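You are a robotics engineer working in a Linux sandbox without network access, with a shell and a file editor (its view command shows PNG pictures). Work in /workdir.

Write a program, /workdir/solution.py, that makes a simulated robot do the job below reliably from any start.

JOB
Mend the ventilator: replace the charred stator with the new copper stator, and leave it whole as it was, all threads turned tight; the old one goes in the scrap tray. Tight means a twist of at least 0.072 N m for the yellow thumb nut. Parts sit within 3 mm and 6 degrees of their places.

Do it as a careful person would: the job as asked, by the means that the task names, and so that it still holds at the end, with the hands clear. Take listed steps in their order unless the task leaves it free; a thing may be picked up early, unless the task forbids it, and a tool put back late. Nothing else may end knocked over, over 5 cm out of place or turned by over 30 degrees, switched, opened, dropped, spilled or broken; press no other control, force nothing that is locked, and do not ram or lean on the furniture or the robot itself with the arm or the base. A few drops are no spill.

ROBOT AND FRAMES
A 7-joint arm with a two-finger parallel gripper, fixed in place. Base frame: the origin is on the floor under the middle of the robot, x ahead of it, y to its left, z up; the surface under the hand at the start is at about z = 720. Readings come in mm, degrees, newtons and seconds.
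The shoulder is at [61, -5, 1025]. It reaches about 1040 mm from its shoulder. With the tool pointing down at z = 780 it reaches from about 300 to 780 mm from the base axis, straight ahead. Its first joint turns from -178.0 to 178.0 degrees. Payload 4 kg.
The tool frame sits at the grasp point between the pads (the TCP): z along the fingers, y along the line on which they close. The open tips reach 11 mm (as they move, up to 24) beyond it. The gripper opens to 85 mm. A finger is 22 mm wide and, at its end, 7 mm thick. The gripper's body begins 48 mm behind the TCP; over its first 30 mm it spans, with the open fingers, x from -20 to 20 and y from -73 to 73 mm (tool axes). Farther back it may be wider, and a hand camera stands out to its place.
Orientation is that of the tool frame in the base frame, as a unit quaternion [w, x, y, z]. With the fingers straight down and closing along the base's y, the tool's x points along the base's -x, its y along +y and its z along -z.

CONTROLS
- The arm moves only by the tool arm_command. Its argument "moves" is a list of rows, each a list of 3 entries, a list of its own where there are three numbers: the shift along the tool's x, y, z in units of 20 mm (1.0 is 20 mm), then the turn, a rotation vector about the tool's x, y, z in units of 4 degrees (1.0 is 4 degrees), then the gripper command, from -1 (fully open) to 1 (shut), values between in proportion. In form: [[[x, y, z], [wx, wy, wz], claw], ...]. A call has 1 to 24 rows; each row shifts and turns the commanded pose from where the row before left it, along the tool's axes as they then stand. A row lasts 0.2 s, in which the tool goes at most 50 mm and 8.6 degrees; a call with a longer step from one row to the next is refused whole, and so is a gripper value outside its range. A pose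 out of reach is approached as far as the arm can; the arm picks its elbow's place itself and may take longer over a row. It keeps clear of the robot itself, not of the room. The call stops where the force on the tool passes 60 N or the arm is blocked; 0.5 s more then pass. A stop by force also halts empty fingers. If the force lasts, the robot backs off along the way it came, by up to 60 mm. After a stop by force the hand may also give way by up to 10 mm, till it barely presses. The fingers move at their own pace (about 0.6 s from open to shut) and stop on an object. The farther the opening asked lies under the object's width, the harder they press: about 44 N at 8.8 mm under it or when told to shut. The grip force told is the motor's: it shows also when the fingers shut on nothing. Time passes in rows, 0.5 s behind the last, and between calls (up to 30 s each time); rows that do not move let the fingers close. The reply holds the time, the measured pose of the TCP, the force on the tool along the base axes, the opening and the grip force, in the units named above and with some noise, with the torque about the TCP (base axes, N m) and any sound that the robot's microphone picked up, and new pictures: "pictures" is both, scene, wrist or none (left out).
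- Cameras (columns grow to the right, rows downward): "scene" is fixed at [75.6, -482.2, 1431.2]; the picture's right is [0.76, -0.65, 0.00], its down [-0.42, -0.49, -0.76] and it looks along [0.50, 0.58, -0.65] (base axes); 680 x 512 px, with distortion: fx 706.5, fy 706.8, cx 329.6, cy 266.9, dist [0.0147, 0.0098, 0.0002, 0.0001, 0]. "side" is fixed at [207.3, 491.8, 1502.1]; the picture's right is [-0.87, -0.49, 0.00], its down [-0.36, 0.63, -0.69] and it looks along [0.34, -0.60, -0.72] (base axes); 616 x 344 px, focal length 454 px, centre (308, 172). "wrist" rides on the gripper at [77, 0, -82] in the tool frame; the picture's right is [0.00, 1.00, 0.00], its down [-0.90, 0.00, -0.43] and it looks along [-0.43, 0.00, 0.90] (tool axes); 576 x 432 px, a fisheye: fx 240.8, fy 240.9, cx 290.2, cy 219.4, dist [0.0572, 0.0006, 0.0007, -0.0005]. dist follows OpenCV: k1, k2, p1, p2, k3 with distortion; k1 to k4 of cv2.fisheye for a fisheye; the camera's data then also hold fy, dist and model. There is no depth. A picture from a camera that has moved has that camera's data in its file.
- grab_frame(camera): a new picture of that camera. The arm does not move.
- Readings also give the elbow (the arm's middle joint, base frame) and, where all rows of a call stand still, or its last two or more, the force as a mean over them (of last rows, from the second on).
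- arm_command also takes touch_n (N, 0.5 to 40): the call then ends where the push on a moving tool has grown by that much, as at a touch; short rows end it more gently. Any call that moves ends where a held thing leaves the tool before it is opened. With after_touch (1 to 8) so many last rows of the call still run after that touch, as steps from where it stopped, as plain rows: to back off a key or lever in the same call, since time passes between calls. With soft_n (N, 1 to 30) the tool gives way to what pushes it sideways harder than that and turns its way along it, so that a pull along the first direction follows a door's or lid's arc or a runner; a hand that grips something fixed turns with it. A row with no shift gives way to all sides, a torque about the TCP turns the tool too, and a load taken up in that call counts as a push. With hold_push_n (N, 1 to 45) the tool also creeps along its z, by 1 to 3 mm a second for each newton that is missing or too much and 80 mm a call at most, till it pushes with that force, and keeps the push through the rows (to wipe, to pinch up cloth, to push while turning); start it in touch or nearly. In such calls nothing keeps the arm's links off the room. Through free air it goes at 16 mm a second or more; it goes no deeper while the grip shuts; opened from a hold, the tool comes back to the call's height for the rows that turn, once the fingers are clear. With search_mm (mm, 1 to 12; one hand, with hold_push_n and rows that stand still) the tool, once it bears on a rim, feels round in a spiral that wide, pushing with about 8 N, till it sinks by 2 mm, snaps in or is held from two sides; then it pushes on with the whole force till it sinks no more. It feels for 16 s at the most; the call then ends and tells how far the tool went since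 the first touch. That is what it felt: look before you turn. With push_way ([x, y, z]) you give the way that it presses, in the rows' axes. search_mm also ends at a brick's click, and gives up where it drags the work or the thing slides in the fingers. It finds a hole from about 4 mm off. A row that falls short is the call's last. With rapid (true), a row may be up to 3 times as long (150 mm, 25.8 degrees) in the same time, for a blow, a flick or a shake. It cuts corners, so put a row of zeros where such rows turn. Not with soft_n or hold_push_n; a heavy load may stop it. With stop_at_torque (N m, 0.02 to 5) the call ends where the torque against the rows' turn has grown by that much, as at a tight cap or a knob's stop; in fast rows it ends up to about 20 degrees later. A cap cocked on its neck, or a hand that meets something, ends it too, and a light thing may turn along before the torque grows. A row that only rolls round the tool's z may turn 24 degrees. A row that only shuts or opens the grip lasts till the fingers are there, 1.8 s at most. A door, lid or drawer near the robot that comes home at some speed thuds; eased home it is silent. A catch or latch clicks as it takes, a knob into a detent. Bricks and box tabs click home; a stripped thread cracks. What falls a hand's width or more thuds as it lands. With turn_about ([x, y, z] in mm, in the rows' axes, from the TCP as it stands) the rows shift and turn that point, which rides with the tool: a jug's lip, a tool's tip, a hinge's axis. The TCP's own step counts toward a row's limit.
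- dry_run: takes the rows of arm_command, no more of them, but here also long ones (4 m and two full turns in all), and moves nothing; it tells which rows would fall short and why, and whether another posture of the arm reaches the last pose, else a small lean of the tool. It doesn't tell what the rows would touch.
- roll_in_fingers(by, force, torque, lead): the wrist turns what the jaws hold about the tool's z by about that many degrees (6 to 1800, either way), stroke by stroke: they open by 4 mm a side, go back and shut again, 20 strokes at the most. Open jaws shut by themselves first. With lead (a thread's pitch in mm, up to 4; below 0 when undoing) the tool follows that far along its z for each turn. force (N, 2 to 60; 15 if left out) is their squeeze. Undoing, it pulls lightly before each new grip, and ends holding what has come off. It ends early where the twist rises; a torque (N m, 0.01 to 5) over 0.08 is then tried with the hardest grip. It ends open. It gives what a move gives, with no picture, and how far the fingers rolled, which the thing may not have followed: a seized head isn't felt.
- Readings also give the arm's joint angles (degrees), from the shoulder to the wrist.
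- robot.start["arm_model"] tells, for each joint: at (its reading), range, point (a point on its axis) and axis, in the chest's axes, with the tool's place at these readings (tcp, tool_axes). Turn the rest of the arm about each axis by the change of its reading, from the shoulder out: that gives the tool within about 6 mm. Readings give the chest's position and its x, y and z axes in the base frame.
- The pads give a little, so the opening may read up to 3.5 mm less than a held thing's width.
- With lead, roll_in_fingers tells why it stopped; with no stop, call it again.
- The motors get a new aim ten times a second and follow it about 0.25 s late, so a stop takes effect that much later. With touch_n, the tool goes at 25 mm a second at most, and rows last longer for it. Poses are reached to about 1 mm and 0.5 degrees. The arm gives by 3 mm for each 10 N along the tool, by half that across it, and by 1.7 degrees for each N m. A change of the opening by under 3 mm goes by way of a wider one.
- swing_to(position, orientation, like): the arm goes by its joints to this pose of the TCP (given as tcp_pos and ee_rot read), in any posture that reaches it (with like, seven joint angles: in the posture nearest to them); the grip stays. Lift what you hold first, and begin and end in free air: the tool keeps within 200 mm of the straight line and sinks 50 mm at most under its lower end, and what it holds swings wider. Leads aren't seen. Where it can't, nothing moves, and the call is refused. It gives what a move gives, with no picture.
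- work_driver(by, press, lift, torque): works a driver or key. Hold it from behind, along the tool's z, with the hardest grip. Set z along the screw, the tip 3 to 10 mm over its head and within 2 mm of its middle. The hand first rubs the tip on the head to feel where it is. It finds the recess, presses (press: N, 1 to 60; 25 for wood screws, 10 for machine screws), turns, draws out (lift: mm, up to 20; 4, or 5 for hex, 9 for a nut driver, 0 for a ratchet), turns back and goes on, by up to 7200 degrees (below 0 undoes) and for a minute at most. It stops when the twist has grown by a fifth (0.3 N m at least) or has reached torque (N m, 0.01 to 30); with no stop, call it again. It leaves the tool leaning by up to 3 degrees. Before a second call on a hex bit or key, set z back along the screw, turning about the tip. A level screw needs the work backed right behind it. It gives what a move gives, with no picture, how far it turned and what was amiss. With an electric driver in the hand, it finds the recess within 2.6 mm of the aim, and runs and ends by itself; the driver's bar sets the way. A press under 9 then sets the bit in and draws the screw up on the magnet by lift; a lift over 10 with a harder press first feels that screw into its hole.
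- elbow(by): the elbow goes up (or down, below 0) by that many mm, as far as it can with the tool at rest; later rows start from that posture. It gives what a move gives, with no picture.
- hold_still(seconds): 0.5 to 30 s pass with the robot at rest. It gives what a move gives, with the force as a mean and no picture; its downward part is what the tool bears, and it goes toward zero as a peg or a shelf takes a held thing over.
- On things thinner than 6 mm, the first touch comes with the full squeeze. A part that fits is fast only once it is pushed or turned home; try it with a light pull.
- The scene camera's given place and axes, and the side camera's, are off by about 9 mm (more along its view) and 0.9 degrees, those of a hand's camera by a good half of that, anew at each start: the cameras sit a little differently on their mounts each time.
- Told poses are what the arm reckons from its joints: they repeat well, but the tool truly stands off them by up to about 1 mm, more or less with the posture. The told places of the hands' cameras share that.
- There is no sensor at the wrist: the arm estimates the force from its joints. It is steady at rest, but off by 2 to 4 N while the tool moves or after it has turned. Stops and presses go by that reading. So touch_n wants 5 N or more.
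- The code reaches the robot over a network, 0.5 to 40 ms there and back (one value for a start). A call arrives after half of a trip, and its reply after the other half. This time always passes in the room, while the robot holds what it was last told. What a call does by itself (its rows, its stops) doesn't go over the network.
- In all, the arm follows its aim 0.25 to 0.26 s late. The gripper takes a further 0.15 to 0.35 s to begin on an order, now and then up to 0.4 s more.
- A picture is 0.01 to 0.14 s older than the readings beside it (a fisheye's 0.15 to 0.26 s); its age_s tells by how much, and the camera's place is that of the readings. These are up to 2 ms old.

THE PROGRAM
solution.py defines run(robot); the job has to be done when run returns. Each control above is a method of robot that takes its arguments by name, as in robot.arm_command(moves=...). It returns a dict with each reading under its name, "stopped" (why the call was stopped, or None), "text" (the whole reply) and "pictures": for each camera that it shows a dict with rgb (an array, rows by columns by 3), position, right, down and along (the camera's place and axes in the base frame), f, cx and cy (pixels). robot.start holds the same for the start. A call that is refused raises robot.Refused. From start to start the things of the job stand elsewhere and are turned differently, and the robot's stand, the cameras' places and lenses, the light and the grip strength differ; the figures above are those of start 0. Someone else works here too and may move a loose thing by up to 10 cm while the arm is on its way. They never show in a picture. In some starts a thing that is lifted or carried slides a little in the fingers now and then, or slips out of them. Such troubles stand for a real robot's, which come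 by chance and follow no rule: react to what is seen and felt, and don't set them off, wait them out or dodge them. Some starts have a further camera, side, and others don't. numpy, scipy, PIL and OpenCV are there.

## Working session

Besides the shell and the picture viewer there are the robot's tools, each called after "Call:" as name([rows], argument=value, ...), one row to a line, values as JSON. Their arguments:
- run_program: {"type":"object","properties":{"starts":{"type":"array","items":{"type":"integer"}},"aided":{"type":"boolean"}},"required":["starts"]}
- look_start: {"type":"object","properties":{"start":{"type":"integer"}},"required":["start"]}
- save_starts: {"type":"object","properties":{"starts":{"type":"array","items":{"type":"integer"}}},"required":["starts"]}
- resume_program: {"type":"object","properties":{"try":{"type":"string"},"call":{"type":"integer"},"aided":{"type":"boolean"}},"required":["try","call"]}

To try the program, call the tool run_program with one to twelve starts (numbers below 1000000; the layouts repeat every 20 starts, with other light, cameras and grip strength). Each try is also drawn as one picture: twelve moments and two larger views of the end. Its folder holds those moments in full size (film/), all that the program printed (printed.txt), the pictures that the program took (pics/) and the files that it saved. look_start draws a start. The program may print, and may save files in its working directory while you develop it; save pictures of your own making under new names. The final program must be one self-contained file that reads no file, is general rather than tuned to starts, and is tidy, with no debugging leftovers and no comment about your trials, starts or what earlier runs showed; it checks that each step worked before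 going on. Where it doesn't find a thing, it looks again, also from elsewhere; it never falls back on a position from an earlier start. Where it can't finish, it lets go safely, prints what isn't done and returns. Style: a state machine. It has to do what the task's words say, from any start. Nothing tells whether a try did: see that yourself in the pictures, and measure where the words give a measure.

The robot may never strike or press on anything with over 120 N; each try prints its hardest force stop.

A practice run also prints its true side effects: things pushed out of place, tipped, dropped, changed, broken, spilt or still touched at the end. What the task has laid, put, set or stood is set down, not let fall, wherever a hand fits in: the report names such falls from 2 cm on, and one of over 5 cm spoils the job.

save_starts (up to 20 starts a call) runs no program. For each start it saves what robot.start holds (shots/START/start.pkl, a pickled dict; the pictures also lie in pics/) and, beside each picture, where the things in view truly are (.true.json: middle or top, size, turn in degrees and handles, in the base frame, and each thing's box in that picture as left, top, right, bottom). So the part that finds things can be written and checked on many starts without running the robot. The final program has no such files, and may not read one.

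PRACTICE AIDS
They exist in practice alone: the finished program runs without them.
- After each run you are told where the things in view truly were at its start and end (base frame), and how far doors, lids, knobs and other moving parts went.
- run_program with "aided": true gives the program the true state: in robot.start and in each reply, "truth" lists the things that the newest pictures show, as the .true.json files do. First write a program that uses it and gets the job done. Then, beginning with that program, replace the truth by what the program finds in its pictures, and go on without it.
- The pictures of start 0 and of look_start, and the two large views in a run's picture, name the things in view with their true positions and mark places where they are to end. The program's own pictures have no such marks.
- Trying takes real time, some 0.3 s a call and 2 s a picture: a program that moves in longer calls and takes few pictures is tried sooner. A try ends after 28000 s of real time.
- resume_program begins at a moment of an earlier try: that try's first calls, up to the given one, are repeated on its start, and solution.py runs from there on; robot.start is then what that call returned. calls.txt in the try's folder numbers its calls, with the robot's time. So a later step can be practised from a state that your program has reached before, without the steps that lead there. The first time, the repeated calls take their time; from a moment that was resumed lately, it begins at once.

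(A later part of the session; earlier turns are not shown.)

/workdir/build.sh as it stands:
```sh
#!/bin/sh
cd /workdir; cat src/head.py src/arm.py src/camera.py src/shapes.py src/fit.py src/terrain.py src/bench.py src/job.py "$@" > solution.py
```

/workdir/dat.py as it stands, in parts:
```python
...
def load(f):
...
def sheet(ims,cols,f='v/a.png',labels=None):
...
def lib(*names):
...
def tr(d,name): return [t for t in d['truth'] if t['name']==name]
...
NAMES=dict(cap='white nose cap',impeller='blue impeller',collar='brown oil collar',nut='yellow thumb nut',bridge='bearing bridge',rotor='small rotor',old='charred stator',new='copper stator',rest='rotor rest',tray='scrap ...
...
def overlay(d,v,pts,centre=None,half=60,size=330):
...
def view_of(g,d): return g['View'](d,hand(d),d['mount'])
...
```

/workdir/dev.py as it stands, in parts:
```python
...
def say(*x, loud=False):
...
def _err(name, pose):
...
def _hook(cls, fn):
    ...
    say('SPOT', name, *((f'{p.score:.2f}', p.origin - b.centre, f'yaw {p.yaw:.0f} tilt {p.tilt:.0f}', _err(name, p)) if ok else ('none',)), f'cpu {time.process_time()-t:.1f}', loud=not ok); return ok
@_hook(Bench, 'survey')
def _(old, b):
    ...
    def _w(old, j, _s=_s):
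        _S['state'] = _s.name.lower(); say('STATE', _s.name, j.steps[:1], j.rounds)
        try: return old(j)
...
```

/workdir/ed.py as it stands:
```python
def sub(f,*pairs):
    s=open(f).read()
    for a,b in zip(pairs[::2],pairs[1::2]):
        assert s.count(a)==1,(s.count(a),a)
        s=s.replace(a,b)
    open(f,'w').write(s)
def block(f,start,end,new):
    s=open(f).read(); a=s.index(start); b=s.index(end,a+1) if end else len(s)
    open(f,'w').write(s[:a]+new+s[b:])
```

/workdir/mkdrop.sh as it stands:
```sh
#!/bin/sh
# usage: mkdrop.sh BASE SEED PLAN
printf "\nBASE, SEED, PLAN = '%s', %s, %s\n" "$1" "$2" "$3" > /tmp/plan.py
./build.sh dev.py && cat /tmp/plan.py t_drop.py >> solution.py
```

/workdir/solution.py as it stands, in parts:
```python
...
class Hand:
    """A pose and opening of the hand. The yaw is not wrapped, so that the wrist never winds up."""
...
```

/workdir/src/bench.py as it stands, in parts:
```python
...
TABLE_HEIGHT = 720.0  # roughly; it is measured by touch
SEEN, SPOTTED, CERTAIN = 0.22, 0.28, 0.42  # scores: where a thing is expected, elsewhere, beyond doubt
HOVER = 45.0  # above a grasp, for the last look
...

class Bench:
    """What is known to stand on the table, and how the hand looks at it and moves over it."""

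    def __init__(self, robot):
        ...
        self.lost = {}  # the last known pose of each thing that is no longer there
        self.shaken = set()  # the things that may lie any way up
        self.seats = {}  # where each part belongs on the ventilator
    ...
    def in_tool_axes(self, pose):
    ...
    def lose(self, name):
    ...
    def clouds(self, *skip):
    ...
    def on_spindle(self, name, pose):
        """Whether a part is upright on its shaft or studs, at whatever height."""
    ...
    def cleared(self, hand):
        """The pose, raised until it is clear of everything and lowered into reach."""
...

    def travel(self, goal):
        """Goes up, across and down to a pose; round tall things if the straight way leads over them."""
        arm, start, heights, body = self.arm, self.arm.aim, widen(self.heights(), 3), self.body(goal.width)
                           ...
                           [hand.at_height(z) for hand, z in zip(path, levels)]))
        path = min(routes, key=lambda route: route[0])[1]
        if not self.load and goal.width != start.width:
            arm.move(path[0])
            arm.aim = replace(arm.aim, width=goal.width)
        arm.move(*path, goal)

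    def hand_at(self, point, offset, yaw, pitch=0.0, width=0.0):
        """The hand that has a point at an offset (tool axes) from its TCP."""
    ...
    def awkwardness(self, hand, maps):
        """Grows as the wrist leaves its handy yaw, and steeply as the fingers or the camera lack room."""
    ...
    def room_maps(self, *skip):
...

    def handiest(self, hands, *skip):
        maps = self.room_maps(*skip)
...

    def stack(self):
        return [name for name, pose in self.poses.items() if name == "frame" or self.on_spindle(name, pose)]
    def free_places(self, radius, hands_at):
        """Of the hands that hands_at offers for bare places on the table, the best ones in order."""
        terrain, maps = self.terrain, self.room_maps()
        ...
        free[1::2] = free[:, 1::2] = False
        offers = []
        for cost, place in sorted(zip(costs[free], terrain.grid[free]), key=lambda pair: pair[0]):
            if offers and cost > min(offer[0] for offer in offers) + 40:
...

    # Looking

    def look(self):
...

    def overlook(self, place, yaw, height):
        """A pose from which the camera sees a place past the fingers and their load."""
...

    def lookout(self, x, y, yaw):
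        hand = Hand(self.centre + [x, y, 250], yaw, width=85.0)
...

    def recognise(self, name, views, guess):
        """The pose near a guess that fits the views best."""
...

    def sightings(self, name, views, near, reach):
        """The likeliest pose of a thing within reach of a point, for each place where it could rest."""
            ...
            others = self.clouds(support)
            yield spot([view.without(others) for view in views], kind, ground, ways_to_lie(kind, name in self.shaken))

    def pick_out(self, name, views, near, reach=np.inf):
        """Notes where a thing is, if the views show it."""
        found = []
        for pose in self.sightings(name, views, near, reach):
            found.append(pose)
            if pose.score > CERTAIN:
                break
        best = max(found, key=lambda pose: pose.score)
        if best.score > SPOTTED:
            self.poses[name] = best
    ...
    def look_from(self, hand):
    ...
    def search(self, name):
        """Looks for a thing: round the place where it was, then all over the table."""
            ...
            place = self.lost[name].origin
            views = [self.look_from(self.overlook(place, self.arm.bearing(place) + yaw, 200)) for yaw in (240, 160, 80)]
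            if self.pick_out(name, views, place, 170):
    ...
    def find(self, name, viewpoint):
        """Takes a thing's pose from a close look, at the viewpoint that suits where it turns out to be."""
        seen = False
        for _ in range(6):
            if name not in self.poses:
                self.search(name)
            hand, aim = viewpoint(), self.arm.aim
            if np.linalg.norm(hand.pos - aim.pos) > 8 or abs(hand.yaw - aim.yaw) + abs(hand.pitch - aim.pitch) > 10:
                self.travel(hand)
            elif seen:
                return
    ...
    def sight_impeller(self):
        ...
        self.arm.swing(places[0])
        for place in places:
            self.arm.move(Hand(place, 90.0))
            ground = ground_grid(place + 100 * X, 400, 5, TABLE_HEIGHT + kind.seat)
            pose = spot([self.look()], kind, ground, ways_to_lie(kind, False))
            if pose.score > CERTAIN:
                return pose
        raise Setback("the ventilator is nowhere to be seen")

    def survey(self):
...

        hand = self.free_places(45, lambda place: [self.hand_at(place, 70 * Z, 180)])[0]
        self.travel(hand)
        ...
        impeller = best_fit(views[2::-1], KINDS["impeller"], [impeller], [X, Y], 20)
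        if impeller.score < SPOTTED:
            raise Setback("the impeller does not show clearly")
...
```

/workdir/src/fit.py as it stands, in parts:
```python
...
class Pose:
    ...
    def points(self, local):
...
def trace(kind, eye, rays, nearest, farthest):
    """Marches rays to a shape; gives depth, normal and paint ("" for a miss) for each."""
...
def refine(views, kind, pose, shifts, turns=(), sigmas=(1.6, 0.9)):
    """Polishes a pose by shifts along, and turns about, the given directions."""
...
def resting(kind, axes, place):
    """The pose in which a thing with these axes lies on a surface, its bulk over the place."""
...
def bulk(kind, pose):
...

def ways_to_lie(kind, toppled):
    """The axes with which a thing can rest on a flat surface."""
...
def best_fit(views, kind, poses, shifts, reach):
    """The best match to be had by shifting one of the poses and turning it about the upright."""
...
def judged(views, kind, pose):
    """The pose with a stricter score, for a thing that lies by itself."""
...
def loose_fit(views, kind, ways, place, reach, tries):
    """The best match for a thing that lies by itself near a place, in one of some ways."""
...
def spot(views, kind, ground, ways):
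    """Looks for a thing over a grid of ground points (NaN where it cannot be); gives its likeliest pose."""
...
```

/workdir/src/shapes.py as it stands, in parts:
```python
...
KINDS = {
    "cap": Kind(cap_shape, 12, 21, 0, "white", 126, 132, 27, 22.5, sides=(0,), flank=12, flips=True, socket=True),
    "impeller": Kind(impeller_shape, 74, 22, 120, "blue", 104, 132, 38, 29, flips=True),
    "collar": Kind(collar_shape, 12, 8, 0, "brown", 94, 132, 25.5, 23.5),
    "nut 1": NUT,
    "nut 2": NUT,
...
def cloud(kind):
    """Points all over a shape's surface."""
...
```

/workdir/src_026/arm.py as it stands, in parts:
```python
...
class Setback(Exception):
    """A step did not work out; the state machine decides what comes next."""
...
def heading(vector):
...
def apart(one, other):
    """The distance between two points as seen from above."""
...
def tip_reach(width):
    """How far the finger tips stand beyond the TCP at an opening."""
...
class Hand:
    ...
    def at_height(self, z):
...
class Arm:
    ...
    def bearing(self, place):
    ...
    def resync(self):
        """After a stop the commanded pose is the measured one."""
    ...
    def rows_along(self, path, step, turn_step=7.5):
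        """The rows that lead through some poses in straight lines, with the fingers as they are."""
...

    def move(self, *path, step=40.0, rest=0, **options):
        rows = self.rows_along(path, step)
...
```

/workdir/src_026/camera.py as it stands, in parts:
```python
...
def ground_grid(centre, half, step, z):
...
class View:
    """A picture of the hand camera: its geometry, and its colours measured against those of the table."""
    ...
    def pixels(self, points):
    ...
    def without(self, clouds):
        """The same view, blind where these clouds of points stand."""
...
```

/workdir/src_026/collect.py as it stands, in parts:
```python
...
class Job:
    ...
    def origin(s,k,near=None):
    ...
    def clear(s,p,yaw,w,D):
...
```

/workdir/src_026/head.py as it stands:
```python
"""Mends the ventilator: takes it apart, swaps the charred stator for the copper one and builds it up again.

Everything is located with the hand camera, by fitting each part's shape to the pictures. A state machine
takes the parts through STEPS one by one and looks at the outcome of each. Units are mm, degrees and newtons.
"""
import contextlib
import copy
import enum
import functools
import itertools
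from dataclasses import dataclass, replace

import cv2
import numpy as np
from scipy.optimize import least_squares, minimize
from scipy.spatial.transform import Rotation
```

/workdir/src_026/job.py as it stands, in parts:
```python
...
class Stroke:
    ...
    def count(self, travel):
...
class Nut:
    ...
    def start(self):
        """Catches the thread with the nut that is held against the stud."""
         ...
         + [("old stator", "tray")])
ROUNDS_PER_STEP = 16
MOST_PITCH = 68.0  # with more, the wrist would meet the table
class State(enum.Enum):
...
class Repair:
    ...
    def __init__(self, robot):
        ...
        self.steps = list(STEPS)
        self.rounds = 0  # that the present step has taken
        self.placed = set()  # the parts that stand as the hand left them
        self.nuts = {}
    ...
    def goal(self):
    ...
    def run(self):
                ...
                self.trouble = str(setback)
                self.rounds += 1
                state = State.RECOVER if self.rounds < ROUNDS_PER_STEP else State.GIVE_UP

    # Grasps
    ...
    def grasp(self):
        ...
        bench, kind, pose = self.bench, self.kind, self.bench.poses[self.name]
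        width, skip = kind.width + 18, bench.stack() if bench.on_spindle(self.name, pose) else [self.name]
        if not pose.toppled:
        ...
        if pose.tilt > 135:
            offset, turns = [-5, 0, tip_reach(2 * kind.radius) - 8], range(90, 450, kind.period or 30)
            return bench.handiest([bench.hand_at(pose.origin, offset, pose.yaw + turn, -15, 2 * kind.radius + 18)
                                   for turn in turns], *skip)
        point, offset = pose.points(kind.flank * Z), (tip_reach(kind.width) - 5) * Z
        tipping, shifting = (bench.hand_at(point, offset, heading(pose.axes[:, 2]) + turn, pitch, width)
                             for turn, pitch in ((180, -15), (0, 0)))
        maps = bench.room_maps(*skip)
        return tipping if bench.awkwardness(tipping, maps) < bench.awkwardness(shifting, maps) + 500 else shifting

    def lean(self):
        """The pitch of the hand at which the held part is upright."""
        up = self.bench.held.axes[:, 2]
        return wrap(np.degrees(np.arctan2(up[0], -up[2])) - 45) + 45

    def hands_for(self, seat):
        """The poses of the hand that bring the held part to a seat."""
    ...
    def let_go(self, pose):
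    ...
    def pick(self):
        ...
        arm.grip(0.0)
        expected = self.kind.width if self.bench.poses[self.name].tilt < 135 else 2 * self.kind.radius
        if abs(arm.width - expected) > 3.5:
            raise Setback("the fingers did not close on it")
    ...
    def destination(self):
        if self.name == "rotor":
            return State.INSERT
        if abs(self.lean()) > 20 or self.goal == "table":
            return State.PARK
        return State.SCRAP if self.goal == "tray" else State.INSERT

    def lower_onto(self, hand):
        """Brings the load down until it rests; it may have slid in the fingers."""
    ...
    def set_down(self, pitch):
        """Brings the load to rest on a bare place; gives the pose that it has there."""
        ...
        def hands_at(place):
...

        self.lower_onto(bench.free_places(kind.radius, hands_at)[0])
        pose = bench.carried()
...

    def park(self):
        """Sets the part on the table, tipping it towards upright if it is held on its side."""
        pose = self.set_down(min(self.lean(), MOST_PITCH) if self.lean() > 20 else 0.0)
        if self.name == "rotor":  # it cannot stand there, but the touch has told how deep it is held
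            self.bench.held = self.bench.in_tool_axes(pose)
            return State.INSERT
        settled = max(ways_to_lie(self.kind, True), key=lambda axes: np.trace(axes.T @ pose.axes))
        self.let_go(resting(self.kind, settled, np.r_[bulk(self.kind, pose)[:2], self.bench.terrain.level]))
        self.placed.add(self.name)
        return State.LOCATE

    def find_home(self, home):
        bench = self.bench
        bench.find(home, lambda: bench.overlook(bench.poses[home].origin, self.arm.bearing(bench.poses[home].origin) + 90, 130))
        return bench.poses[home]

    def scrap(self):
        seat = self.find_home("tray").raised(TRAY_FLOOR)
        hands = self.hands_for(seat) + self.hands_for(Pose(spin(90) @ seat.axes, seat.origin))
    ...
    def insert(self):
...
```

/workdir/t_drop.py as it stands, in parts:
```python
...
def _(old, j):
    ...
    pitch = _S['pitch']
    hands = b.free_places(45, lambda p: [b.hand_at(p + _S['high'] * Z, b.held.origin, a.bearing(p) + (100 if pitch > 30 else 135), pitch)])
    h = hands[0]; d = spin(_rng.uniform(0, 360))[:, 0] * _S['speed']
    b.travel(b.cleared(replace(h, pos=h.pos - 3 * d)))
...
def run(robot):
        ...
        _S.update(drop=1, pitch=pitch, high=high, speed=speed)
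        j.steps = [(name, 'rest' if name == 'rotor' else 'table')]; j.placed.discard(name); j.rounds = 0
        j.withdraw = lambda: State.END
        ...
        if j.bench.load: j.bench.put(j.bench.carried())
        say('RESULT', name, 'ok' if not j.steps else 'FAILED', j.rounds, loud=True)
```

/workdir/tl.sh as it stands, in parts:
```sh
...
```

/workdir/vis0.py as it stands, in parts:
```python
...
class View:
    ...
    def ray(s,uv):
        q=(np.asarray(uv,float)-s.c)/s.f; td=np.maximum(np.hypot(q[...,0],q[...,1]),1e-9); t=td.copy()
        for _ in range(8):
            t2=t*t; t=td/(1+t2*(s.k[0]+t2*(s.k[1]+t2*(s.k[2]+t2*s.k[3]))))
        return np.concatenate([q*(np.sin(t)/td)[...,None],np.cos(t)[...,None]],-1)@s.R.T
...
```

```bash
cd /workdir && python3 - <<'E'
from ed import *
sub('src/head.py','import contextlib\n','import collections\nimport contextlib\n','import functools\n','import functools\nimport heapq\n')
sub('src/arm.py','''    def move(self, *path,''','''    def can_follow(self, path):
        rows = self.rows_along(path[::-(len(path) // 16 + 1)][::-1], step=1000, turn_step=180)
        return "fall short" not in self.robot.dry_run(moves=rows)["text"]

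    def raise_elbow(self):
        """Takes out the sideways sag that the elbow is left with after pitched poses."""
        if abs(self.reply["joint angles"][2]) > 50 and abs(self.aim.pitch) < 20:
            with contextlib.suppress(self.robot.Refused):
                self.reply = self.robot.elbow(by=300)
            self.resync()

    def move(self, *path,''')
sub('src/bench.py','SEEN, SPOTTED, CERTAIN = 0.22, 0.28, 0.42  # scores: where a thing is expected, elsewhere, beyond doubt',
'SEEN, SPOTTED, CERTAIN = 0.22, 0.2, 0.36  # scores: where a thing is expected; the stricter one, and beyond doubt',
'self.shaken = set()  # the things that may lie any way up','self.shaken = set()  # the things that may lie any way up, until they have been inspected',
'''    def travel(self, goal):
        """Goes up, across and down to a pose; round tall things if the straight way leads over them."""''','''    def route(self, goal):
        """The way up, across and down to a pose; round tall things if the straight way leads over them."""''',
'''        path = min(routes, key=lambda route: route[0])[1]
        if not self.load and goal.width != start.width:
            arm.move(path[0])
            arm.aim = replace(arm.aim, width=goal.width)
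        arm.move(*path, goal)
''','''        return [*min(routes, key=lambda route: route[0])[1], goal]

    def travel(self, goal):
        arm = self.arm
        arm.raise_elbow()
        path = self.route(goal)
        if not self.load and goal.width != arm.aim.width:
            arm.move(path[0])
            arm.aim = replace(arm.aim, width=goal.width)
        arm.move(*path)
''')
block('src/bench.py','    def handiest(','    def stack(','''    def in_reach(self, hand):
        return abs(hand.pitch) < 10 or self.arm.can_follow(self.route(hand))

    def first_in_reach(self, hands):
        refused = []
        for hand in hands:
            if not any(apart(hand.pos, other.pos) < 50 and abs(hand.yaw - other.yaw) < 20 for other in refused):
                if self.in_reach(hand):
                    return hand
                refused.append(hand)
        raise Setback("there is no room for it within reach")

    def handiest(self, hands, *skip):
        maps = self.room_maps(*skip)
        return self.first_in_reach(sorted(hands, key=lambda hand: self.awkwardness(hand, maps)))

''')
block('src/bench.py','        offers = []\n','    # Looking','''        offers, serial = [], itertools.count()
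        for cost, place in [*sorted(zip(costs[free], terrain.grid[free]), key=lambda pair: pair[0]), (np.inf, None)]:
            while offers and offers[0][0] <= cost:
                yield heapq.heappop(offers)[-1]
            for hand in hands_at(place) if cost < np.inf else ():
                heapq.heappush(offers, (cost + self.awkwardness(hand, maps), next(serial), hand))

''')
sub('src/bench.py','''"""Of the hands that hands_at offers for bare places on the table, the best ones in order."""''','''"""The hands that hands_at offers for bare places on the table, the best first."""''',
"hand = self.free_places(45, lambda place: [self.hand_at(place, 70 * Z, 180)])[0]","hand = self.first_in_reach(self.free_places(45, lambda place: [self.hand_at(place, 70 * Z, 180)]))",
'if impeller.score < SPOTTED:','if impeller.score < SEEN:')
block('src/bench.py','    def overlook(','    def lookout(','''    def overlook(self, place, turn, height, lead=50):
        """A pose from which the camera sees a place past the fingers and their load; the less lead, the more aslant."""
        hand = self.hand_at(place, lead * X, self.arm.bearing(place) + turn, width=85)
        return self.cleared(hand.at_height(self.terrain.level + height))

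''')
block('src/bench.py','    def recognise(','    def sightings(','''    def unhidden(self, name, views, guess):
        """The views, blind where something stands higher than a thing."""
        top = guess.points(cloud(KINDS[name]))[:, 2].max()
        above = [other[other[:, 2] > top + 1] for other in self.clouds(name, "frame")]
        return [view.without(other for other in above if len(other)) for view in views]

    def recognise(self, name, views, guess):
        """The pose near a guess that fits the views best."""
        kind, views = KINDS[name], self.unhidden(name, views, guess)
        if self.on_spindle(name, guess):
            seat, reach = self.seats[name], (kind.entry - kind.seat) // 2 + 6
            poses = [Pose(axes @ seat.axes, seat.origin + (reach - 6) * Z) for axes in ways_to_lie(kind, False)]
            return best_fit(views, kind, poses, [Z], reach)
        poses = [guess] if guess.tilt > 5 else [resting(kind, axes, footing(kind, guess))
                                                for axes in ways_to_lie(kind, False)]
        return best_fit(views, kind, poses, [X, Y], 8)

    def inspect(self, name):
        """Finds out from views all round it which way up a thing lies, and whether it leans on something."""
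        kind, place = KINDS[name], footing(KINDS[name], self.poses[name])
        views = [self.look_from(self.overlook(place, turn, 85, -30)) for turn in (285, 205, 125, 45)]
        views = self.unhidden(name, views, self.poses[name])
        lying = loose_fit(views, kind, ways_to_lie(kind, True), place, 12, 8)
        leaning = judged(views, kind, refine(views, kind, lying, [X, Y, Z], [X, Y, Z], (2.5, 1.6, 0.9)))
        self.poses[name] = leaning if leaning.score > lying.score + 0.05 else lying
        self.shaken.discard(name)
        if self.poses[name].score < SPOTTED:
            self.lose(name)

''')
sub('src/bench.py','''            yield spot([view.without(others) for view in views], kind, ground, ways_to_lie(kind, name in self.shaken))''',
'''            ways = ways_to_lie(kind, name in self.shaken and support != "rest")
            yield spot([view.without(others) for view in views], kind, ground, ways)''',
'views = [self.look_from(self.overlook(place, self.arm.bearing(place) + yaw, 200)) for yaw in (240, 160, 80)]','views = [self.look_from(self.overlook(place, turn, 200)) for turn in (240, 160, 80)]',
'''                self.search(name)
            hand, aim''','''                self.search(name)
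            if name in self.shaken and KINDS[name].sides and not self.on_spindle(name, self.poses[name]):
                self.inspect(name)
                continue
            hand, aim''','for _ in range(6):\n            if name not in self.poses','for _ in range(8):\n            if name not in self.poses')
sub('src/fit.py','''def ways_to_lie''','''def footing(kind, pose):
    """The place on which a thing lies."""
    return np.r_[bulk(kind, pose)[:2], pose.points(cloud(kind))[:, 2].min() if pose.toppled else pose.origin[2]]


def ways_to_lie''')
sub('src/job.py','''        tipping, shifting = (bench.hand_at(point, offset, heading(pose.axes[:, 2]) + turn, pitch, width)
                             for turn, pitch in ((180, -15), (0, 0)))
        maps = bench.room_maps(*skip)
        return tipping if bench.awkwardness(tipping, maps) < bench.awkwardness(shifting, maps) + 500 else shifting
''','''        tipping, shifting = (bench.hand_at(point, offset, heading(pose.axes[:, 2]) + turn, pitch, width)
                             for turn, pitch in ((180, -15), (0, 0)))
        maps = bench.room_maps(*skip)
        handy = bench.awkwardness(tipping, maps) < bench.awkwardness(shifting, maps) + 500
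        return tipping if handy and bench.in_reach(tipping) else shifting

    def span(self):
        """What the fingers close on, as the part lies."""
        kind, tilt = self.kind, self.bench.poses[self.name].tilt
        return 2 * kind.radius if tilt > 135 else kind.girth if tilt > 20 and kind.girth else kind.width
''',"width, skip = kind.width + 18,","width, skip = self.span() + 18,",
'''            offset, turns = [-5, 0, tip_reach(2 * kind.radius) - 8], range(90, 450, kind.period or 30)
            return bench.handiest([bench.hand_at(pose.origin, offset, pose.yaw + turn, -15, 2 * kind.radius + 18)
                                   for turn in turns], *skip)
        point, offset = pose.points(kind.flank * Z), (tip_reach(kind.width) - 5) * Z
''','''            offset = [-5, 0, tip_reach(min(self.span(), 85)) - 8]
            return bench.handiest([bench.hand_at(pose.origin, offset, pose.yaw + turn, -15, width)
                                   for turn in range(90, 450, kind.period or 30)], *skip)
        point, offset = pose.points(kind.flank * Z), (tip_reach(self.span()) - 5) * Z
''','''        expected = self.kind.width if self.bench.poses[self.name].tilt < 135 else 2 * self.kind.radius
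        if abs(arm.width - expected) > 3.5:''','''        if abs(arm.width - self.span()) > 3.5:''',
"        self.rounds = 0  # that the present step has taken\n","        self.rounds = collections.Counter()  # that each step has taken\n",
'''                self.rounds += 1
                state = State.RECOVER if self.rounds < ROUNDS_PER_STEP else State.GIVE_UP
''','''                state = State.RECOVER if self.next_round() else State.GIVE_UP

    def next_round(self):
        self.rounds[self.steps[0]] += 1
        return self.rounds[self.steps[0]] < ROUNDS_PER_STEP
''','''            self.rounds = 0
''','','''        self.rounds += 1
        if self.rounds > ROUNDS_PER_STEP:
''','''        if not self.next_round():
''','ROUNDS_PER_STEP = 16','ROUNDS_PER_STEP = 20',
'''        if self.name == "rotor":
            return State.INSERT
        if abs(self.lean()) > 20 or self.goal == "table":
            return State.PARK
        return State.SCRAP if self.goal == "tray" else State.INSERT
''','''        if self.name == "rotor" and self.lean() > 20:
            return self.to_rest()
        if abs(self.lean()) > 20 or self.goal == "table":
            return State.PARK
        return State.SCRAP if self.goal == "tray" else State.INSERT

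    def to_rest(self):
        """The rotor cannot stand on the table: it is taken anew from its rest."""
        if self.goal != "rest":
            self.steps.insert(0, ("rotor", "rest"))
        return State.INSERT
''',"self.lower_onto(bench.free_places(kind.radius, hands_at)[0])","self.lower_onto(bench.first_in_reach(bench.free_places(kind.radius, hands_at)))",
'''        bench.find(home, lambda: bench.overlook(bench.poses[home].origin, self.arm.bearing(bench.poses[home].origin) + 90, 130))
''','''        bench.find(home, lambda: bench.overlook(bench.poses[home].origin, 90, 130))
''','''        bench = self.bench
        if self.arm.carries:
            return State.PARK
''','''        bench = self.bench
        if self.rounds[self.steps[0]] > 2:
            bench.shaken.add(self.name)
        if self.arm.carries:
            return State.PARK
''')
block('src/job.py','    def park(self):','    def find_home','''    def park(self):
        """Sets the part on the table, tipping it towards upright if it is held on its side."""
        bench, kind, lean = self.bench, self.kind, self.lean()
        if self.name == "rotor" and abs(lean) < 20:
            bench.held = bench.in_tool_axes(self.set_down(lean))  # the touch tells how deep it is held
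            return self.to_rest()
        pose = self.set_down(0.0 if lean < 20 else lean - 90 if self.name == "rotor" else min(lean, MOST_PITCH))
        settled = max(ways_to_lie(kind, True), key=lambda axes: np.trace(axes.T @ pose.axes))
        self.let_go(resting(kind, settled, np.r_[bulk(kind, pose)[:2], bench.terrain.level]))
        self.placed.add(self.name)
        if abs(lean) > 20:
            bench.shaken.add(self.name)
        return State.LOCATE

''')
sub('dev.py',"j.steps[:1], j.rounds)","j.steps[:1], j.rounds[j.steps[0]] if j.steps else '')","@_hook(Bench, 'survey')","""@_hook(Bench, 'inspect')
def _(old, b, name):
    t = time.process_time(); old(b, name); p = b.poses.get(name) or b.lost[name]
    say('INSPECT', name, name in b.poses, f'{p.score:.2f}', p.points(KINDS[name].height / 2 * Z), f'yaw {p.yaw:.0f} tilt {p.tilt:.0f}', _err(name, p), f'cpu {time.process_time()-t:.1f}')
@_hook(Arm, 'can_follow')
def _(old, a, path):
    ok = old(a, path); h = path[-1]; say('DRY', ok, h.pos, f'turn {h.yaw - a.bearing(h.pos):.0f} pitch {h.pitch:.0f}'); return ok
@_hook(Bench, 'survey')""")
sub('t_drop.py',"j.rounds = 0","j.rounds.clear()","hands = b.free_places(45,","hands = b.free_places(45,","h = hands[0];","h = b.first_in_reach(hands);","'FAILED', j.rounds,","'FAILED', sum(j.rounds.values()),")
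E
cat > x4.py <<'E'
from x_off import *
import multiprocessing as mp
cv2.setNumThreads(1)
def one(run):
    fs=sorted(glob.glob(f'runs/{run}/00[0-6]_cap_survey.pkl')); ds=[load(f) for f in fs]
    k=KINDS['impeller']; p=spot([view_of(g,ds[0])],k,ground_grid(np.array([530,0,1050.]),400,5,824),ways_to_lie(k,False))
    b=bench_at(run,70); out=f'{run} imp {p.score:.2f} {p.origin-b.centre}'
    vs=[View(d,hand(d),b.mount) for d in ds[1:]]
    for n in ('tray','rest','new stator'): old=b.poses.pop(n)
    for n in ('tray','rest','new stator'):
        ok=b.pick_out(n,vs,b.centre); t=[truth(d,n) for d in ds if truth(d,n)][0][0][0]
        out+=f' | {n} {b.poses[n].score:.2f} {apart(np.array(t),b.poses[n].origin):.1f}' if ok else f' | {n} NONE'
    return out
with mp.Pool(4) as P: print('\n'.join(P.map(one,[r[5:] for r in sorted(glob.glob('runs/026_*'))])))
E
python3 x4.py; nproc
```

```text
026_start1 imp 0.59 [  7.7   3.9 104.2] | tray 0.70 1.2 | rest 0.56 1.0 | new stator 0.44 1.0
026_start10 imp 0.57 [ -0.5   2.7 104.2] | tray 0.71 1.0 | rest 0.58 1.0 | new stator 0.51 0.2
026_start12 imp 0.50 [ -3.    3.9 104.6] | tray 0.76 0.2 | rest 0.59 0.8 | new stator 0.47 0.3
026_start13 imp 0.46 [ -5.6  -3.1 104.5] | tray 0.75 1.5 | rest 0.57 0.3 | new stator 0.48 0.4
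026_start15 imp 0.53 [ -2.3   2.6 103.6] | tray 0.71 1.6 | rest 0.59 1.2 | new stator 0.51 0.9
026_start17 imp 0.51 [  2.4  -0.2 104.5] | tray 0.76 2.7 | rest 0.57 1.9 | new stator 0.47 1.6
026_start18 imp 0.41 [-5.9  3.8 97.2] | tray 0.74 1.7 | rest 0.55 1.4 | new stator 0.55 0.4
026_start2 imp 0.47 [ -4.3   3.1 104.1] | tray 0.77 0.7 | rest 0.56 0.7 | new stator 0.42 0.8
026_start3 imp 0.54 [  4.4   1.3 104.6] | tray 0.74 1.3 | rest 0.57 0.4 | new stator 0.45 0.8
026_start4 imp 0.55 [ -0.1  -2.8 104.3] | tray 0.75 0.9 | rest 0.58 0.4 | new stator 0.43 0.8
026_start7 imp 0.51 [ -1.9  -0.7 104.3] | tray 0.76 2.1 | rest 0.59 0.8 | new stator 0.43 0.9
026_start8 imp 0.56 [ -0.3  11.  104.2] | tray 0.75 1.5 | rest 0.57 0.5 | new stator 0.43 0.5
2
```

```bash
cd /workdir && python3 - <<'E'
from ed import *
sub('src/bench.py','''        for place in places:
            self.arm.move(Hand(place, 90.0))
            ground = ground_grid(place + 100 * X, 400, 5, TABLE_HEIGHT + kind.seat)
            pose = spot([self.look()], kind, ground, ways_to_lie(kind, False))
            if pose.score > CERTAIN:
                return pose
        raise Setback("the ventilator is nowhere to be seen")
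''','''
        def sighting(place):
            self.arm.move(Hand(place, 90.0))
            ground = ground_grid(place + 100 * X, 400, 5, TABLE_HEIGHT + kind.seat)
            return spot([self.look()], kind, ground, ways_to_lie(kind, False))

        pose = likeliest(map(sighting, places))
        if pose.score < SPOTTED:
            raise Setback("the ventilator is nowhere to be seen")
        return pose
''','''        found = []
        for pose in self.sightings(name, views, near, reach):
            found.append(pose)
            if pose.score > CERTAIN:
                break
        best = max(found, key=lambda pose: pose.score)
''','''        best = likeliest(self.sightings(name, views, near, reach))
''','''class Bench:''','''def likeliest(poses):
    """The first pose that is beyond doubt, or else the best."""
    found = []
    for pose in poses:
        if pose.score > CERTAIN:
            return pose
        found.append(pose)
    return max(found, key=lambda pose: pose.score)


class Bench:''')
E
./mkdrop.sh 026_start7 3 "[('rotor',10,60,15),('nut 1',30,100,25),('cap',30,100,25),('new stator',75,50,10)]"; echo "ROUNDS_PER_STEP = 8" >> solution.py; python3 -c "import solution"; rm -f detail.txt
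```

```text
(no output)
```

Call:
resume_program(try="026_start7", call=260, aided=true)

```text
start 7: the program ran to its end; ended at 1465 s after 329 calls; force stops 0; side effects: none; picture: runs/029_start7/film.png
truly, at the start (base frame, mm): copper stator middle [610.0, 260.0, 739.0], turned -132.0 degrees; small rotor middle [450.0, 15.0, 799.0], turned -90.0 degrees; bearing bridge middle [450.0, 15.0, 801.0], turned -90.0 degrees; brown oil collar middle [450.0, 15.0, 818.0], turned -90.0 degrees; blue impeller middle [450.0, 4.0, 835.0], turned -90.0 degrees; yellow thumb nut middle [473.0, -8.0, 799.0], turned -90.0 degrees; yellow thumb nut middle [427.0, 38.0, 799.0], turned -90.0 degrees; white nose cap middle [450.0, 15.0, 857.0], turned -90.0 degrees; charred stator middle [450.0, 15.0, 777.0], turned -90.0 degrees; scrap top [590.0, -215.0, 724.0], turned -90.0 degrees; rotor rest middle [570.0, 145.0, 731.0], turned -90.0 degrees
truly, at the end (base frame, mm): copper stator middle [516.0, 262.0, 739.0], turned 73.0 degrees; small rotor middle [588.0, 124.0, 744.0], turned 8.0 degrees; bearing bridge middle [413.0, 254.0, 733.0], turned -76.0 degrees; brown oil collar middle [560.0, -87.0, 724.0], turned -100.0 degrees; blue impeller middle [393.0, -205.0, 731.0], turned -120.0 degrees; yellow thumb nut middle [499.0, -115.0, 727.0], turned -130.0 degrees; yellow thumb nut middle [400.0, 154.0, 727.0], turned -44.0 degrees; white nose cap middle [489.0, 164.0, 731.0], turned 93.0 degrees; charred stator middle [591.0, -214.0, 743.0], turned -135.0 degrees; scrap top [590.0, -215.0, 724.0], turned -90.0 degrees; rotor rest middle [568.0, 147.0, 731.0], turned -88.0 degrees; ventilator leaflet middle [764.0, 15.0, 853.0],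 turned -90.0 degrees
t=564 DROPPED rotor 10 [149.   58.1 161.5]
t=566 SETBACK LIFT [('rotor', 'rest')] it slipped out of the fingers at [149.   58.1 161.5]
t=638 SPOT rotor none cpu 14.6
t=665 SPOT rotor none cpu 11.9
t=690 SPOT rotor none cpu 17.1
t=690 SETBACK LOCATE [('rotor', 'rest')] the rotor is nowhere to be seen at [ 108.7 -150.9  250.5]
t=720 SPOT rotor none cpu 15.7
t=748 SPOT rotor none cpu 10.6
t=771 SPOT rotor none cpu 10.6
t=771 SETBACK LOCATE [('rotor', 'rest')] the rotor is nowhere to be seen at [ 108.7 -151.6  250.6]
t=795 SPOT rotor none cpu 13.9
t=821 SPOT rotor none cpu 9.2
t=843 SPOT rotor none cpu 11.8
t=843 SETBACK LOCATE [('rotor', 'rest')] the rotor is nowhere to be seen at [ 109.  -151.4  251.2]
t=868 SPOT rotor none cpu 16.9
t=897 SPOT rotor none cpu 12.6
t=922 SPOT rotor none cpu 14.4
t=922 SETBACK LOCATE [('rotor', 'rest')] the rotor is nowhere to be seen at [ 108.7 -151.9  252. ]
t=950 SPOT rotor none cpu 19.5
t=982 SPOT rotor none cpu 13.7
t=1008 SPOT rotor none cpu 16.8
t=1008 SETBACK LOCATE [('rotor', 'rest')] the rotor is nowhere to be seen at [ 108.9 -152.   251.7]
t=1091 SPOT rotor none cpu 16.6
t=1120 SPOT rotor none cpu 13.8
t=1146 SPOT rotor none cpu 16.3
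t=1146 SETBACK LOCATE [('rotor', 'rest')] the rotor is nowhere to be seen at [ 107.3 -153.   253.5]
Not done (the rotor is nowhere to be seen): rotor to the rest
t=1164 RESULT rotor FAILED 8
t=1183 SETBACK LIFT [('nut 1', 'table')] the arm was stopped: out of reach at [-93.6  82.9 140.2]
t=1192 RESULT nut 1 ok 2
t=1212 DROPPED cap 30 [ 54.  179.2 124.2]
t=1214 SETBACK LIFT [('cap', 'table')] it slipped out of the fingers at [ 53.9 179.3 124. ]
t=1282 SETBACK PICK [('cap', 'table')] something is in the way of the fingers at [113.3 174.7  43. ]
t=1363 SETBACK LOCATE [('cap', 'table')] the arm was stopped: out of reach at [ 62.1 130.9  84.2]
t=1386 SETBACK LOCATE [('cap', 'table')] the arm was stopped: out of reach at [ 62.6 130.9  84.4]
t=1410 SETBACK LOCATE [('cap', 'table')] the arm was stopped: out of reach at [ 61.2 132.1  84.4]
Not done (the arm was stopped: out of reach): cap to the table
t=1412 RESULT cap FAILED 8
t=1444 DROPPED new stator 75 [ 61.7 258.1  58.2]
t=1447 SETBACK LIFT [('new stator', 'table')] dropped at [ 61.4 258.   58.6]
t=1465 RESULT new stator ok 2
```

```bash
cd /workdir; ./tl.sh 029_start7 0 2000
```

```text
t=543 STATE SURVEY [('rotor', 'rest')] 0
#0 t=548 SEE rotor free 0.46 [569.9 144.6 732.7] yaw 0.0 tilt 0 d [0.2 0.2 0. ] ERR [ 0.9  0.6 -0.3] 0.0
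t=548 STATE PICK [('rotor', 'rest')] 1
t=558 DRY True [585.7  66.1 881.1] turn 134 pitch 10
t=564 DROPPED rotor 10 [149.   58.1 161.5]
t=566 SETBACK LIFT [('rotor', 'rest')] it slipped out of the fingers at [149.   58.1 161.5]
#1 #2 #3 t=583 SPOT rotor 0.21 [137.7  57.7  13.9] yaw -170 tilt 90 TRUE tilt 73 c [581.0, 124.0, 745.0]
#4 #5 #6 #7 t=618 INSPECT rotor False 0.14 [585.  126.1 733.6] yaw -179 tilt 90 TRUE tilt 73 c [581.0, 124.0, 745.0]
#8 #9 #10 t=638 SPOT rotor none
#11 #12 #13 t=665 SPOT rotor none
#14 #15 #16 t=690 SPOT rotor none
t=690 SETBACK LOCATE [('rotor', 'rest')] the rotor is nowhere to be seen at [ 108.7 -150.9  250.5]
#17 #18 #19 t=720 SPOT rotor none
#20 #21 #22 t=748 SPOT rotor none
#23 #24 #25 t=771 SPOT rotor none
t=771 SETBACK LOCATE [('rotor', 'rest')] the rotor is nowhere to be seen at [ 108.7 -151.6  250.6]
#26 #27 #28 t=795 SPOT rotor none
#29 #30 #31 t=821 SPOT rotor none
#32 #33 #34 t=843 SPOT rotor none
t=843 SETBACK LOCATE [('rotor', 'rest')] the rotor is nowhere to be seen at [ 109.  -151.4  251.2]
#35 #36 #37 t=868 SPOT rotor none
#38 #39 #40 t=897 SPOT rotor none
#41 #42 #43 t=922 SPOT rotor none
t=922 SETBACK LOCATE [('rotor', 'rest')] the rotor is nowhere to be seen at [ 108.7 -151.9  252. ]
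#44 #45 #46 t=950 SPOT rotor none
#47 #48 #49 t=982 SPOT rotor none
#50 #51 #52 t=1008 SPOT rotor none
t=1008 SETBACK LOCATE [('rotor', 'rest')] the rotor is nowhere to be seen at [ 108.9 -152.   251.7]
#53 #54 #55 t=1039 SPOT rotor 0.38 [139.8  56.   13.9] yaw -171 tilt 90 TRUE tilt 73 c [581.0, 124.0, 745.0]
#56 #57 #58 #59 t=1068 INSPECT rotor False 0.14 [584.6 126.2 733.6] yaw -179 tilt 90 TRUE tilt 73 c [581.0, 124.0, 745.0]
#60 #61 #62 t=1091 SPOT rotor none
#63 #64 #65 t=1120 SPOT rotor none
#66 #67 #68 t=1146 SPOT rotor none
t=1146 SETBACK LOCATE [('rotor', 'rest')] the rotor is nowhere to be seen at [ 107.3 -153.   253.5]
t=1146 STATE GIVE_UP [('rotor', 'rest')] 8
t=1164 RESULT rotor FAILED 8
t=1164 STATE SURVEY [('nut 1', 'table')] 0
#69 t=1169 SEE nut 1 free 0.59 [400.2 154.4 719.7] yaw 0.0 tilt 0 d [-0.1  0.2  0. ] ERR [ 0.2  0.4 -0.3] 0.0
t=1169 STATE PICK [('nut 1', 'table')] 1
t=1177 DRY True [359.8 171.  847.4] turn 133 pitch 30
t=1183 SETBACK LIFT [('nut 1', 'table')] the arm was stopped: out of reach at [-93.6  82.9 140.2]
t=1183 STATE PARK [('nut 1', 'table')] 2
#70 t=1192 SEE nut 1 free 0.63 [400.  154.2 719.7] yaw 0.0 tilt 0 d [0.3 0.1 0. ] ERR [ 0.   0.2 -0.3] 0.0
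t=1192 RESULT nut 1 ok 2
t=1192 STATE SURVEY [('cap', 'table')] 0
#71 t=1199 SEE cap free 0.53 [468.9 165.9 719.7] yaw 0.0 tilt 0 d [0.1 0.1 0. ] ERR [-0.1  0.9 -0.3] 0.0
t=1199 STATE PICK [('cap', 'table')] 1
t=1208 DRY True [496.4 219.4 843.3] turn 134 pitch 30
t=1212 DROPPED cap 30 [ 54.  179.2 124.2]
t=1214 SETBACK LIFT [('cap', 'table')] it slipped out of the fingers at [ 53.9 179.3 124. ]
#72 #73 #74 t=1232 SPOT cap 0.52 [119.9 179.7  11.5] yaw -17 tilt 90 TRUE tilt 118 c [566.0, 186.0, 731.0]
#75 #76 #77 #78 t=1257 INSPECT cap True 0.42 [566.9 186.5 732.7] yaw 4 tilt 28 TRUE tilt 118 c [566.0, 186.0, 731.0]
t=1257 DRY True [562.  189.3 752.6] turn 310 pitch -15
#79 t=1275 SEE cap free 0.51 [571.1 183.5 723.4] yaw -4.6 tilt 28 d [-0.1 -0.6  0. ] TRUE tilt 118 c [566.0, 186.0, 731.0]
t=1275 DRY True [562.7 190.  752.6] turn 301 pitch -15
t=1275 STATE PICK [('cap', 'table')] 3
t=1275 DRY True [562.7 190.  752.6] turn 301 pitch -15
t=1282 SETBACK PICK [('cap', 'table')] something is in the way of the fingers at [113.3 174.7  43. ]
#80 #81 #82 #83 t=1300 INSPECT cap True 0.31 [568.9 187.7 730. ] yaw 150 tilt 90 TRUE tilt 118 c [566.0, 186.0, 731.0]
t=1300 DRY True [572.  193.3 748.6] turn 220 pitch -15
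#84 t=1316 SEE cap free 0.47 [563.2 179.8 730. ] yaw 143.7 tilt 90 d [-0.5  1.2  0. ] TRUE tilt 118 c [566.0, 186.0, 731.0]
t=1316 DRY True [573.2 193.5 748.6] turn 213 pitch -15
t=1316 STATE PICK [('cap', 'table')] 5
t=1316 DRY True [573.2 193.5 748.6] turn 213 pitch -15
t=1325 STATE PARK [('cap', 'table')] 5
t=1325 DRY True [485.9 181.6 738.6] turn 78 pitch 68
#85 #86 #87 t=1363 SETBACK LOCATE [('cap', 'table')] the arm was stopped: out of reach at [ 62.1 130.9  84.2]
#88 #89 #90 t=1386 SETBACK LOCATE [('cap', 'table')] the arm was stopped: out of reach at [ 62.6 130.9  84.4]
#91 #92 #93 t=1410 SETBACK LOCATE [('cap', 'table')] the arm was stopped: out of reach at [ 61.2 132.1  84.4]
t=1410 STATE GIVE_UP [('cap', 'table')] 8
t=1412 RESULT cap FAILED 8
t=1412 STATE SURVEY [('new stator', 'table')] 0
#94 t=1421 SEE new stator free 0.42 [609.7 260.6 719.7] yaw 93.7 tilt 0 d [0.6 0.5 0. ] ERR [-0.3  0.6 -0.3] 0.7
t=1421 STATE PICK [('new stator', 'table')] 1
t=1431 DRY True [520.5 279.  777.9] turn 97 pitch 75
t=1444 DROPPED new stator 75 [ 61.7 258.1  58.2]
t=1447 SETBACK LIFT [('new stator', 'table')] dropped at [ 61.4 258.   58.6]
t=1447 STATE PARK [('new stator', 'table')] 2
#95 t=1462 SEE new stator free 0.40 [516.  262.2 719.7] yaw 27.7 tilt 0 d [-22.9   8.6   0. ] ERR [ 0.   0.2 -0.3] 89.7
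#96 t=1465 SEE new stator free 0.42 [515.8 262.2 719.7] yaw 118.2 tilt 0 d [-0.2 -0.   0. ] ERR [-0.2  0.2 -0.3] 0.2
t=1465 RESULT new stator ok 2
```

```bash
cd /workdir && cat > x_crop.py <<'E'
from dat import *
g=lib('shapes','fit','terrain')
def crops(run,items,cols,size=260):
    ims=[];lab=[]
    for nums,k,half in items:
      for n in nums:
        d=load(glob.glob(f'runs/{run}/{n:03d}_*')[0]); v=view_of(g,d)
        t=min(tr(d,NAMES[k]),key=lambda t:np.linalg.norm(np.array(t['centre'])-d['tcp']))
        p=np.array([t['centre']],float)
        ims.append(overlay(d,v,p+[[0,0,0]],centre=v.pixels(p)[0],half=half,size=size)); lab.append(f"{n} t{t['tilt']} y{t['yaw']}")
    sheet(ims,cols,labels=lab)
E
python3 -c "
from x_crop import *
crops('029_start7',[((1,4,5,6,7),'rotor',110),((75,76,77,78,84),'cap',45),((80,81,82,83,85),'cap',45)],5,300)"; ./tl.sh 029_start7 1325 1365 all;  ./tl.sh 029_start7 1177 1184 all
```

```text
   t=1325 n=6 p=[573.2 192.9 777.9] y=233.7 pi=-15 F=[-1.8, 0.7, -0.5] w=21.6 gf=30.8 j=[ 19  58 -12  65  17  71  20] ['touch_']  
t=1325 STATE PARK [('cap', 'table')] 5
t=1325 DRY True [485.9 181.6 738.6] turn 78 pitch 68
   t=1335 n=44 p=[485.8 181.1 758.9] y=101.2 pi=68 F=[-4.7, -0.6, -3.5] w=21.6 gf=30.9 j=[  76   87   56   70   -4   79 -118] []  
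   t=1337 n=14 p=[486.1 181.  744. ] y=101.2 pi=68 F=[-0.1, 1.6, 2.1] w=21.6 gf=31.3 j=[  76   89   55   69   -4   79 -119] ['touch_'] stopped in row 8: 
   t=1338 n=9 p=[485.9 180.9 744. ] y=101.1 pi=68 F=[0.1, -0.5, 0.5] w=21.6 gf=31.0 j=[  76   89   55   69   -4   79 -120] ['touch_'] stopped in row 3: 
   t=1340 n=2 p=[485.9 180.9 744. ] y=101.1 pi=68 F=[0.7, -1.5, -1.5] w=38.4 gf=0.1 j=[  76   89   55   69   -4   79 -120] []  
   t=1341 n=3 p=[485.3 180.7 789. ] y=101.1 pi=68 F=[0.8, -1.4, 1.4] w=38.4 gf=0.1 j=[  77   84   57   72   -2   80 -117] []  
t=1341 STATE LOCATE [('cap', 'table')] 5
   t=1342 n=1 p=[485.5 180.6 788.5] y=101.1 pi=68 F=[1.0, -1.6, 0.6] w=38.4 gf=0.0 j=[  77   84   57   72   -2   80 -117] []  
   t=1350 n=32 p=[471.3 187.8 804.9] y=306.1 pi=0 F=[2.4, 0.2, 1.6] w=84.8 gf=0.0 j=[ 61  51  60 105 127 -58 -31] []  
   t=1350 n=1 p=[471.5 188.3 803.9] y=306.1 pi=0 F=[4.1, 1.4, 1.6] w=84.8 gf=0.1 j=[ 61  51  60 105 127 -58 -31] ['pictur']  
t=1350 PIC 85 cap_locate
   t=1356 n=14 p=[510.1 185.8 804. ] y=226.1 pi=0 F=[2.0, -1.8, 2.4] w=84.8 gf=0.2 j=[  50   48   46   98  138  -53 -121] []  
   t=1356 n=1 p=[509.9 185.8 804.2] y=226.1 pi=0 F=[2.9, -2.8, 1.3] w=84.8 gf=0.1 j=[  50   48   46   98  138  -53 -121] ['pictur']  
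t=1356 PIC 86 cap_locate
   t=1360 n=14 p=[514.1 147.5 804.1] y=146.1 pi=0 F=[2.2, -2.4, 1.4] w=84.8 gf=0.0 j=[  60   71   86  100  108  -83 -176] []  
   t=1361 n=1 p=[514.3 147.9 803.9] y=146.1 pi=0 F=[3.3, -3.5, 1.1] w=84.8 gf=0.1 j=[  60   71   86  100  108  -83 -176] ['pictur']  
t=1361 PIC 87 cap_locate
   t=1363 n=14 p=[511.9 146.6 803.9] y=141.7 pi=-0 F=[2.5, -2.2, 0.7] w=84.8 gf=0.1 j=[  58   92  112  101   92 -112 -175] []  
t=1363 SETBACK LOCATE [('cap', 'table')] the arm was stopped: out of reach at [ 62.1 130.9  84.2]
t=1363 STATE RECOVER [('cap', 'table')] 6
   t=1364 n=2 p=[511.9 146.7 804.2] y=141.7 pi=-0 F=[1.7, -2.3, 1.0] w=84.8 gf=0.0 j=[  58   92  112  100   92 -112 -175] []  
   t=1365 n=2 p=[511.3 146.7 849.6] y=141.7 pi=-0 F=[2.6, -2.1, 0.4] w=84.8 gf=0.0 j=[  58   84  110   99   99 -109 -175] []  
t=1365 STATE LOCATE [('cap', 'table')] 6
   t=1177 n=6 p=[396.5 155.6 783.8] y=165.0 pi=0 F=[3.1, 0.5, -0.7] w=13.2 gf=31.1 j=[ 25  33   1 121  -1  26 -39] ['touch_']  
t=1177 DRY True [359.8 171.  847.4] turn 133 pitch 30
   t=1183 n=9 p=[356.2  98.6 859.9] y=161.5 pi=30 F=[2.1, 2.0, -1.5] w=13.2 gf=31.3 j=[  -8   50  -86  145   83   82 -152] []  
t=1183 SETBACK LIFT [('nut 1', 'table')] the arm was stopped: out of reach at [-93.6  82.9 140.2]
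t=1183 STATE RECOVER [('nut 1', 'table')] 2
t=1183 STATE PARK [('nut 1', 'table')] 2
```

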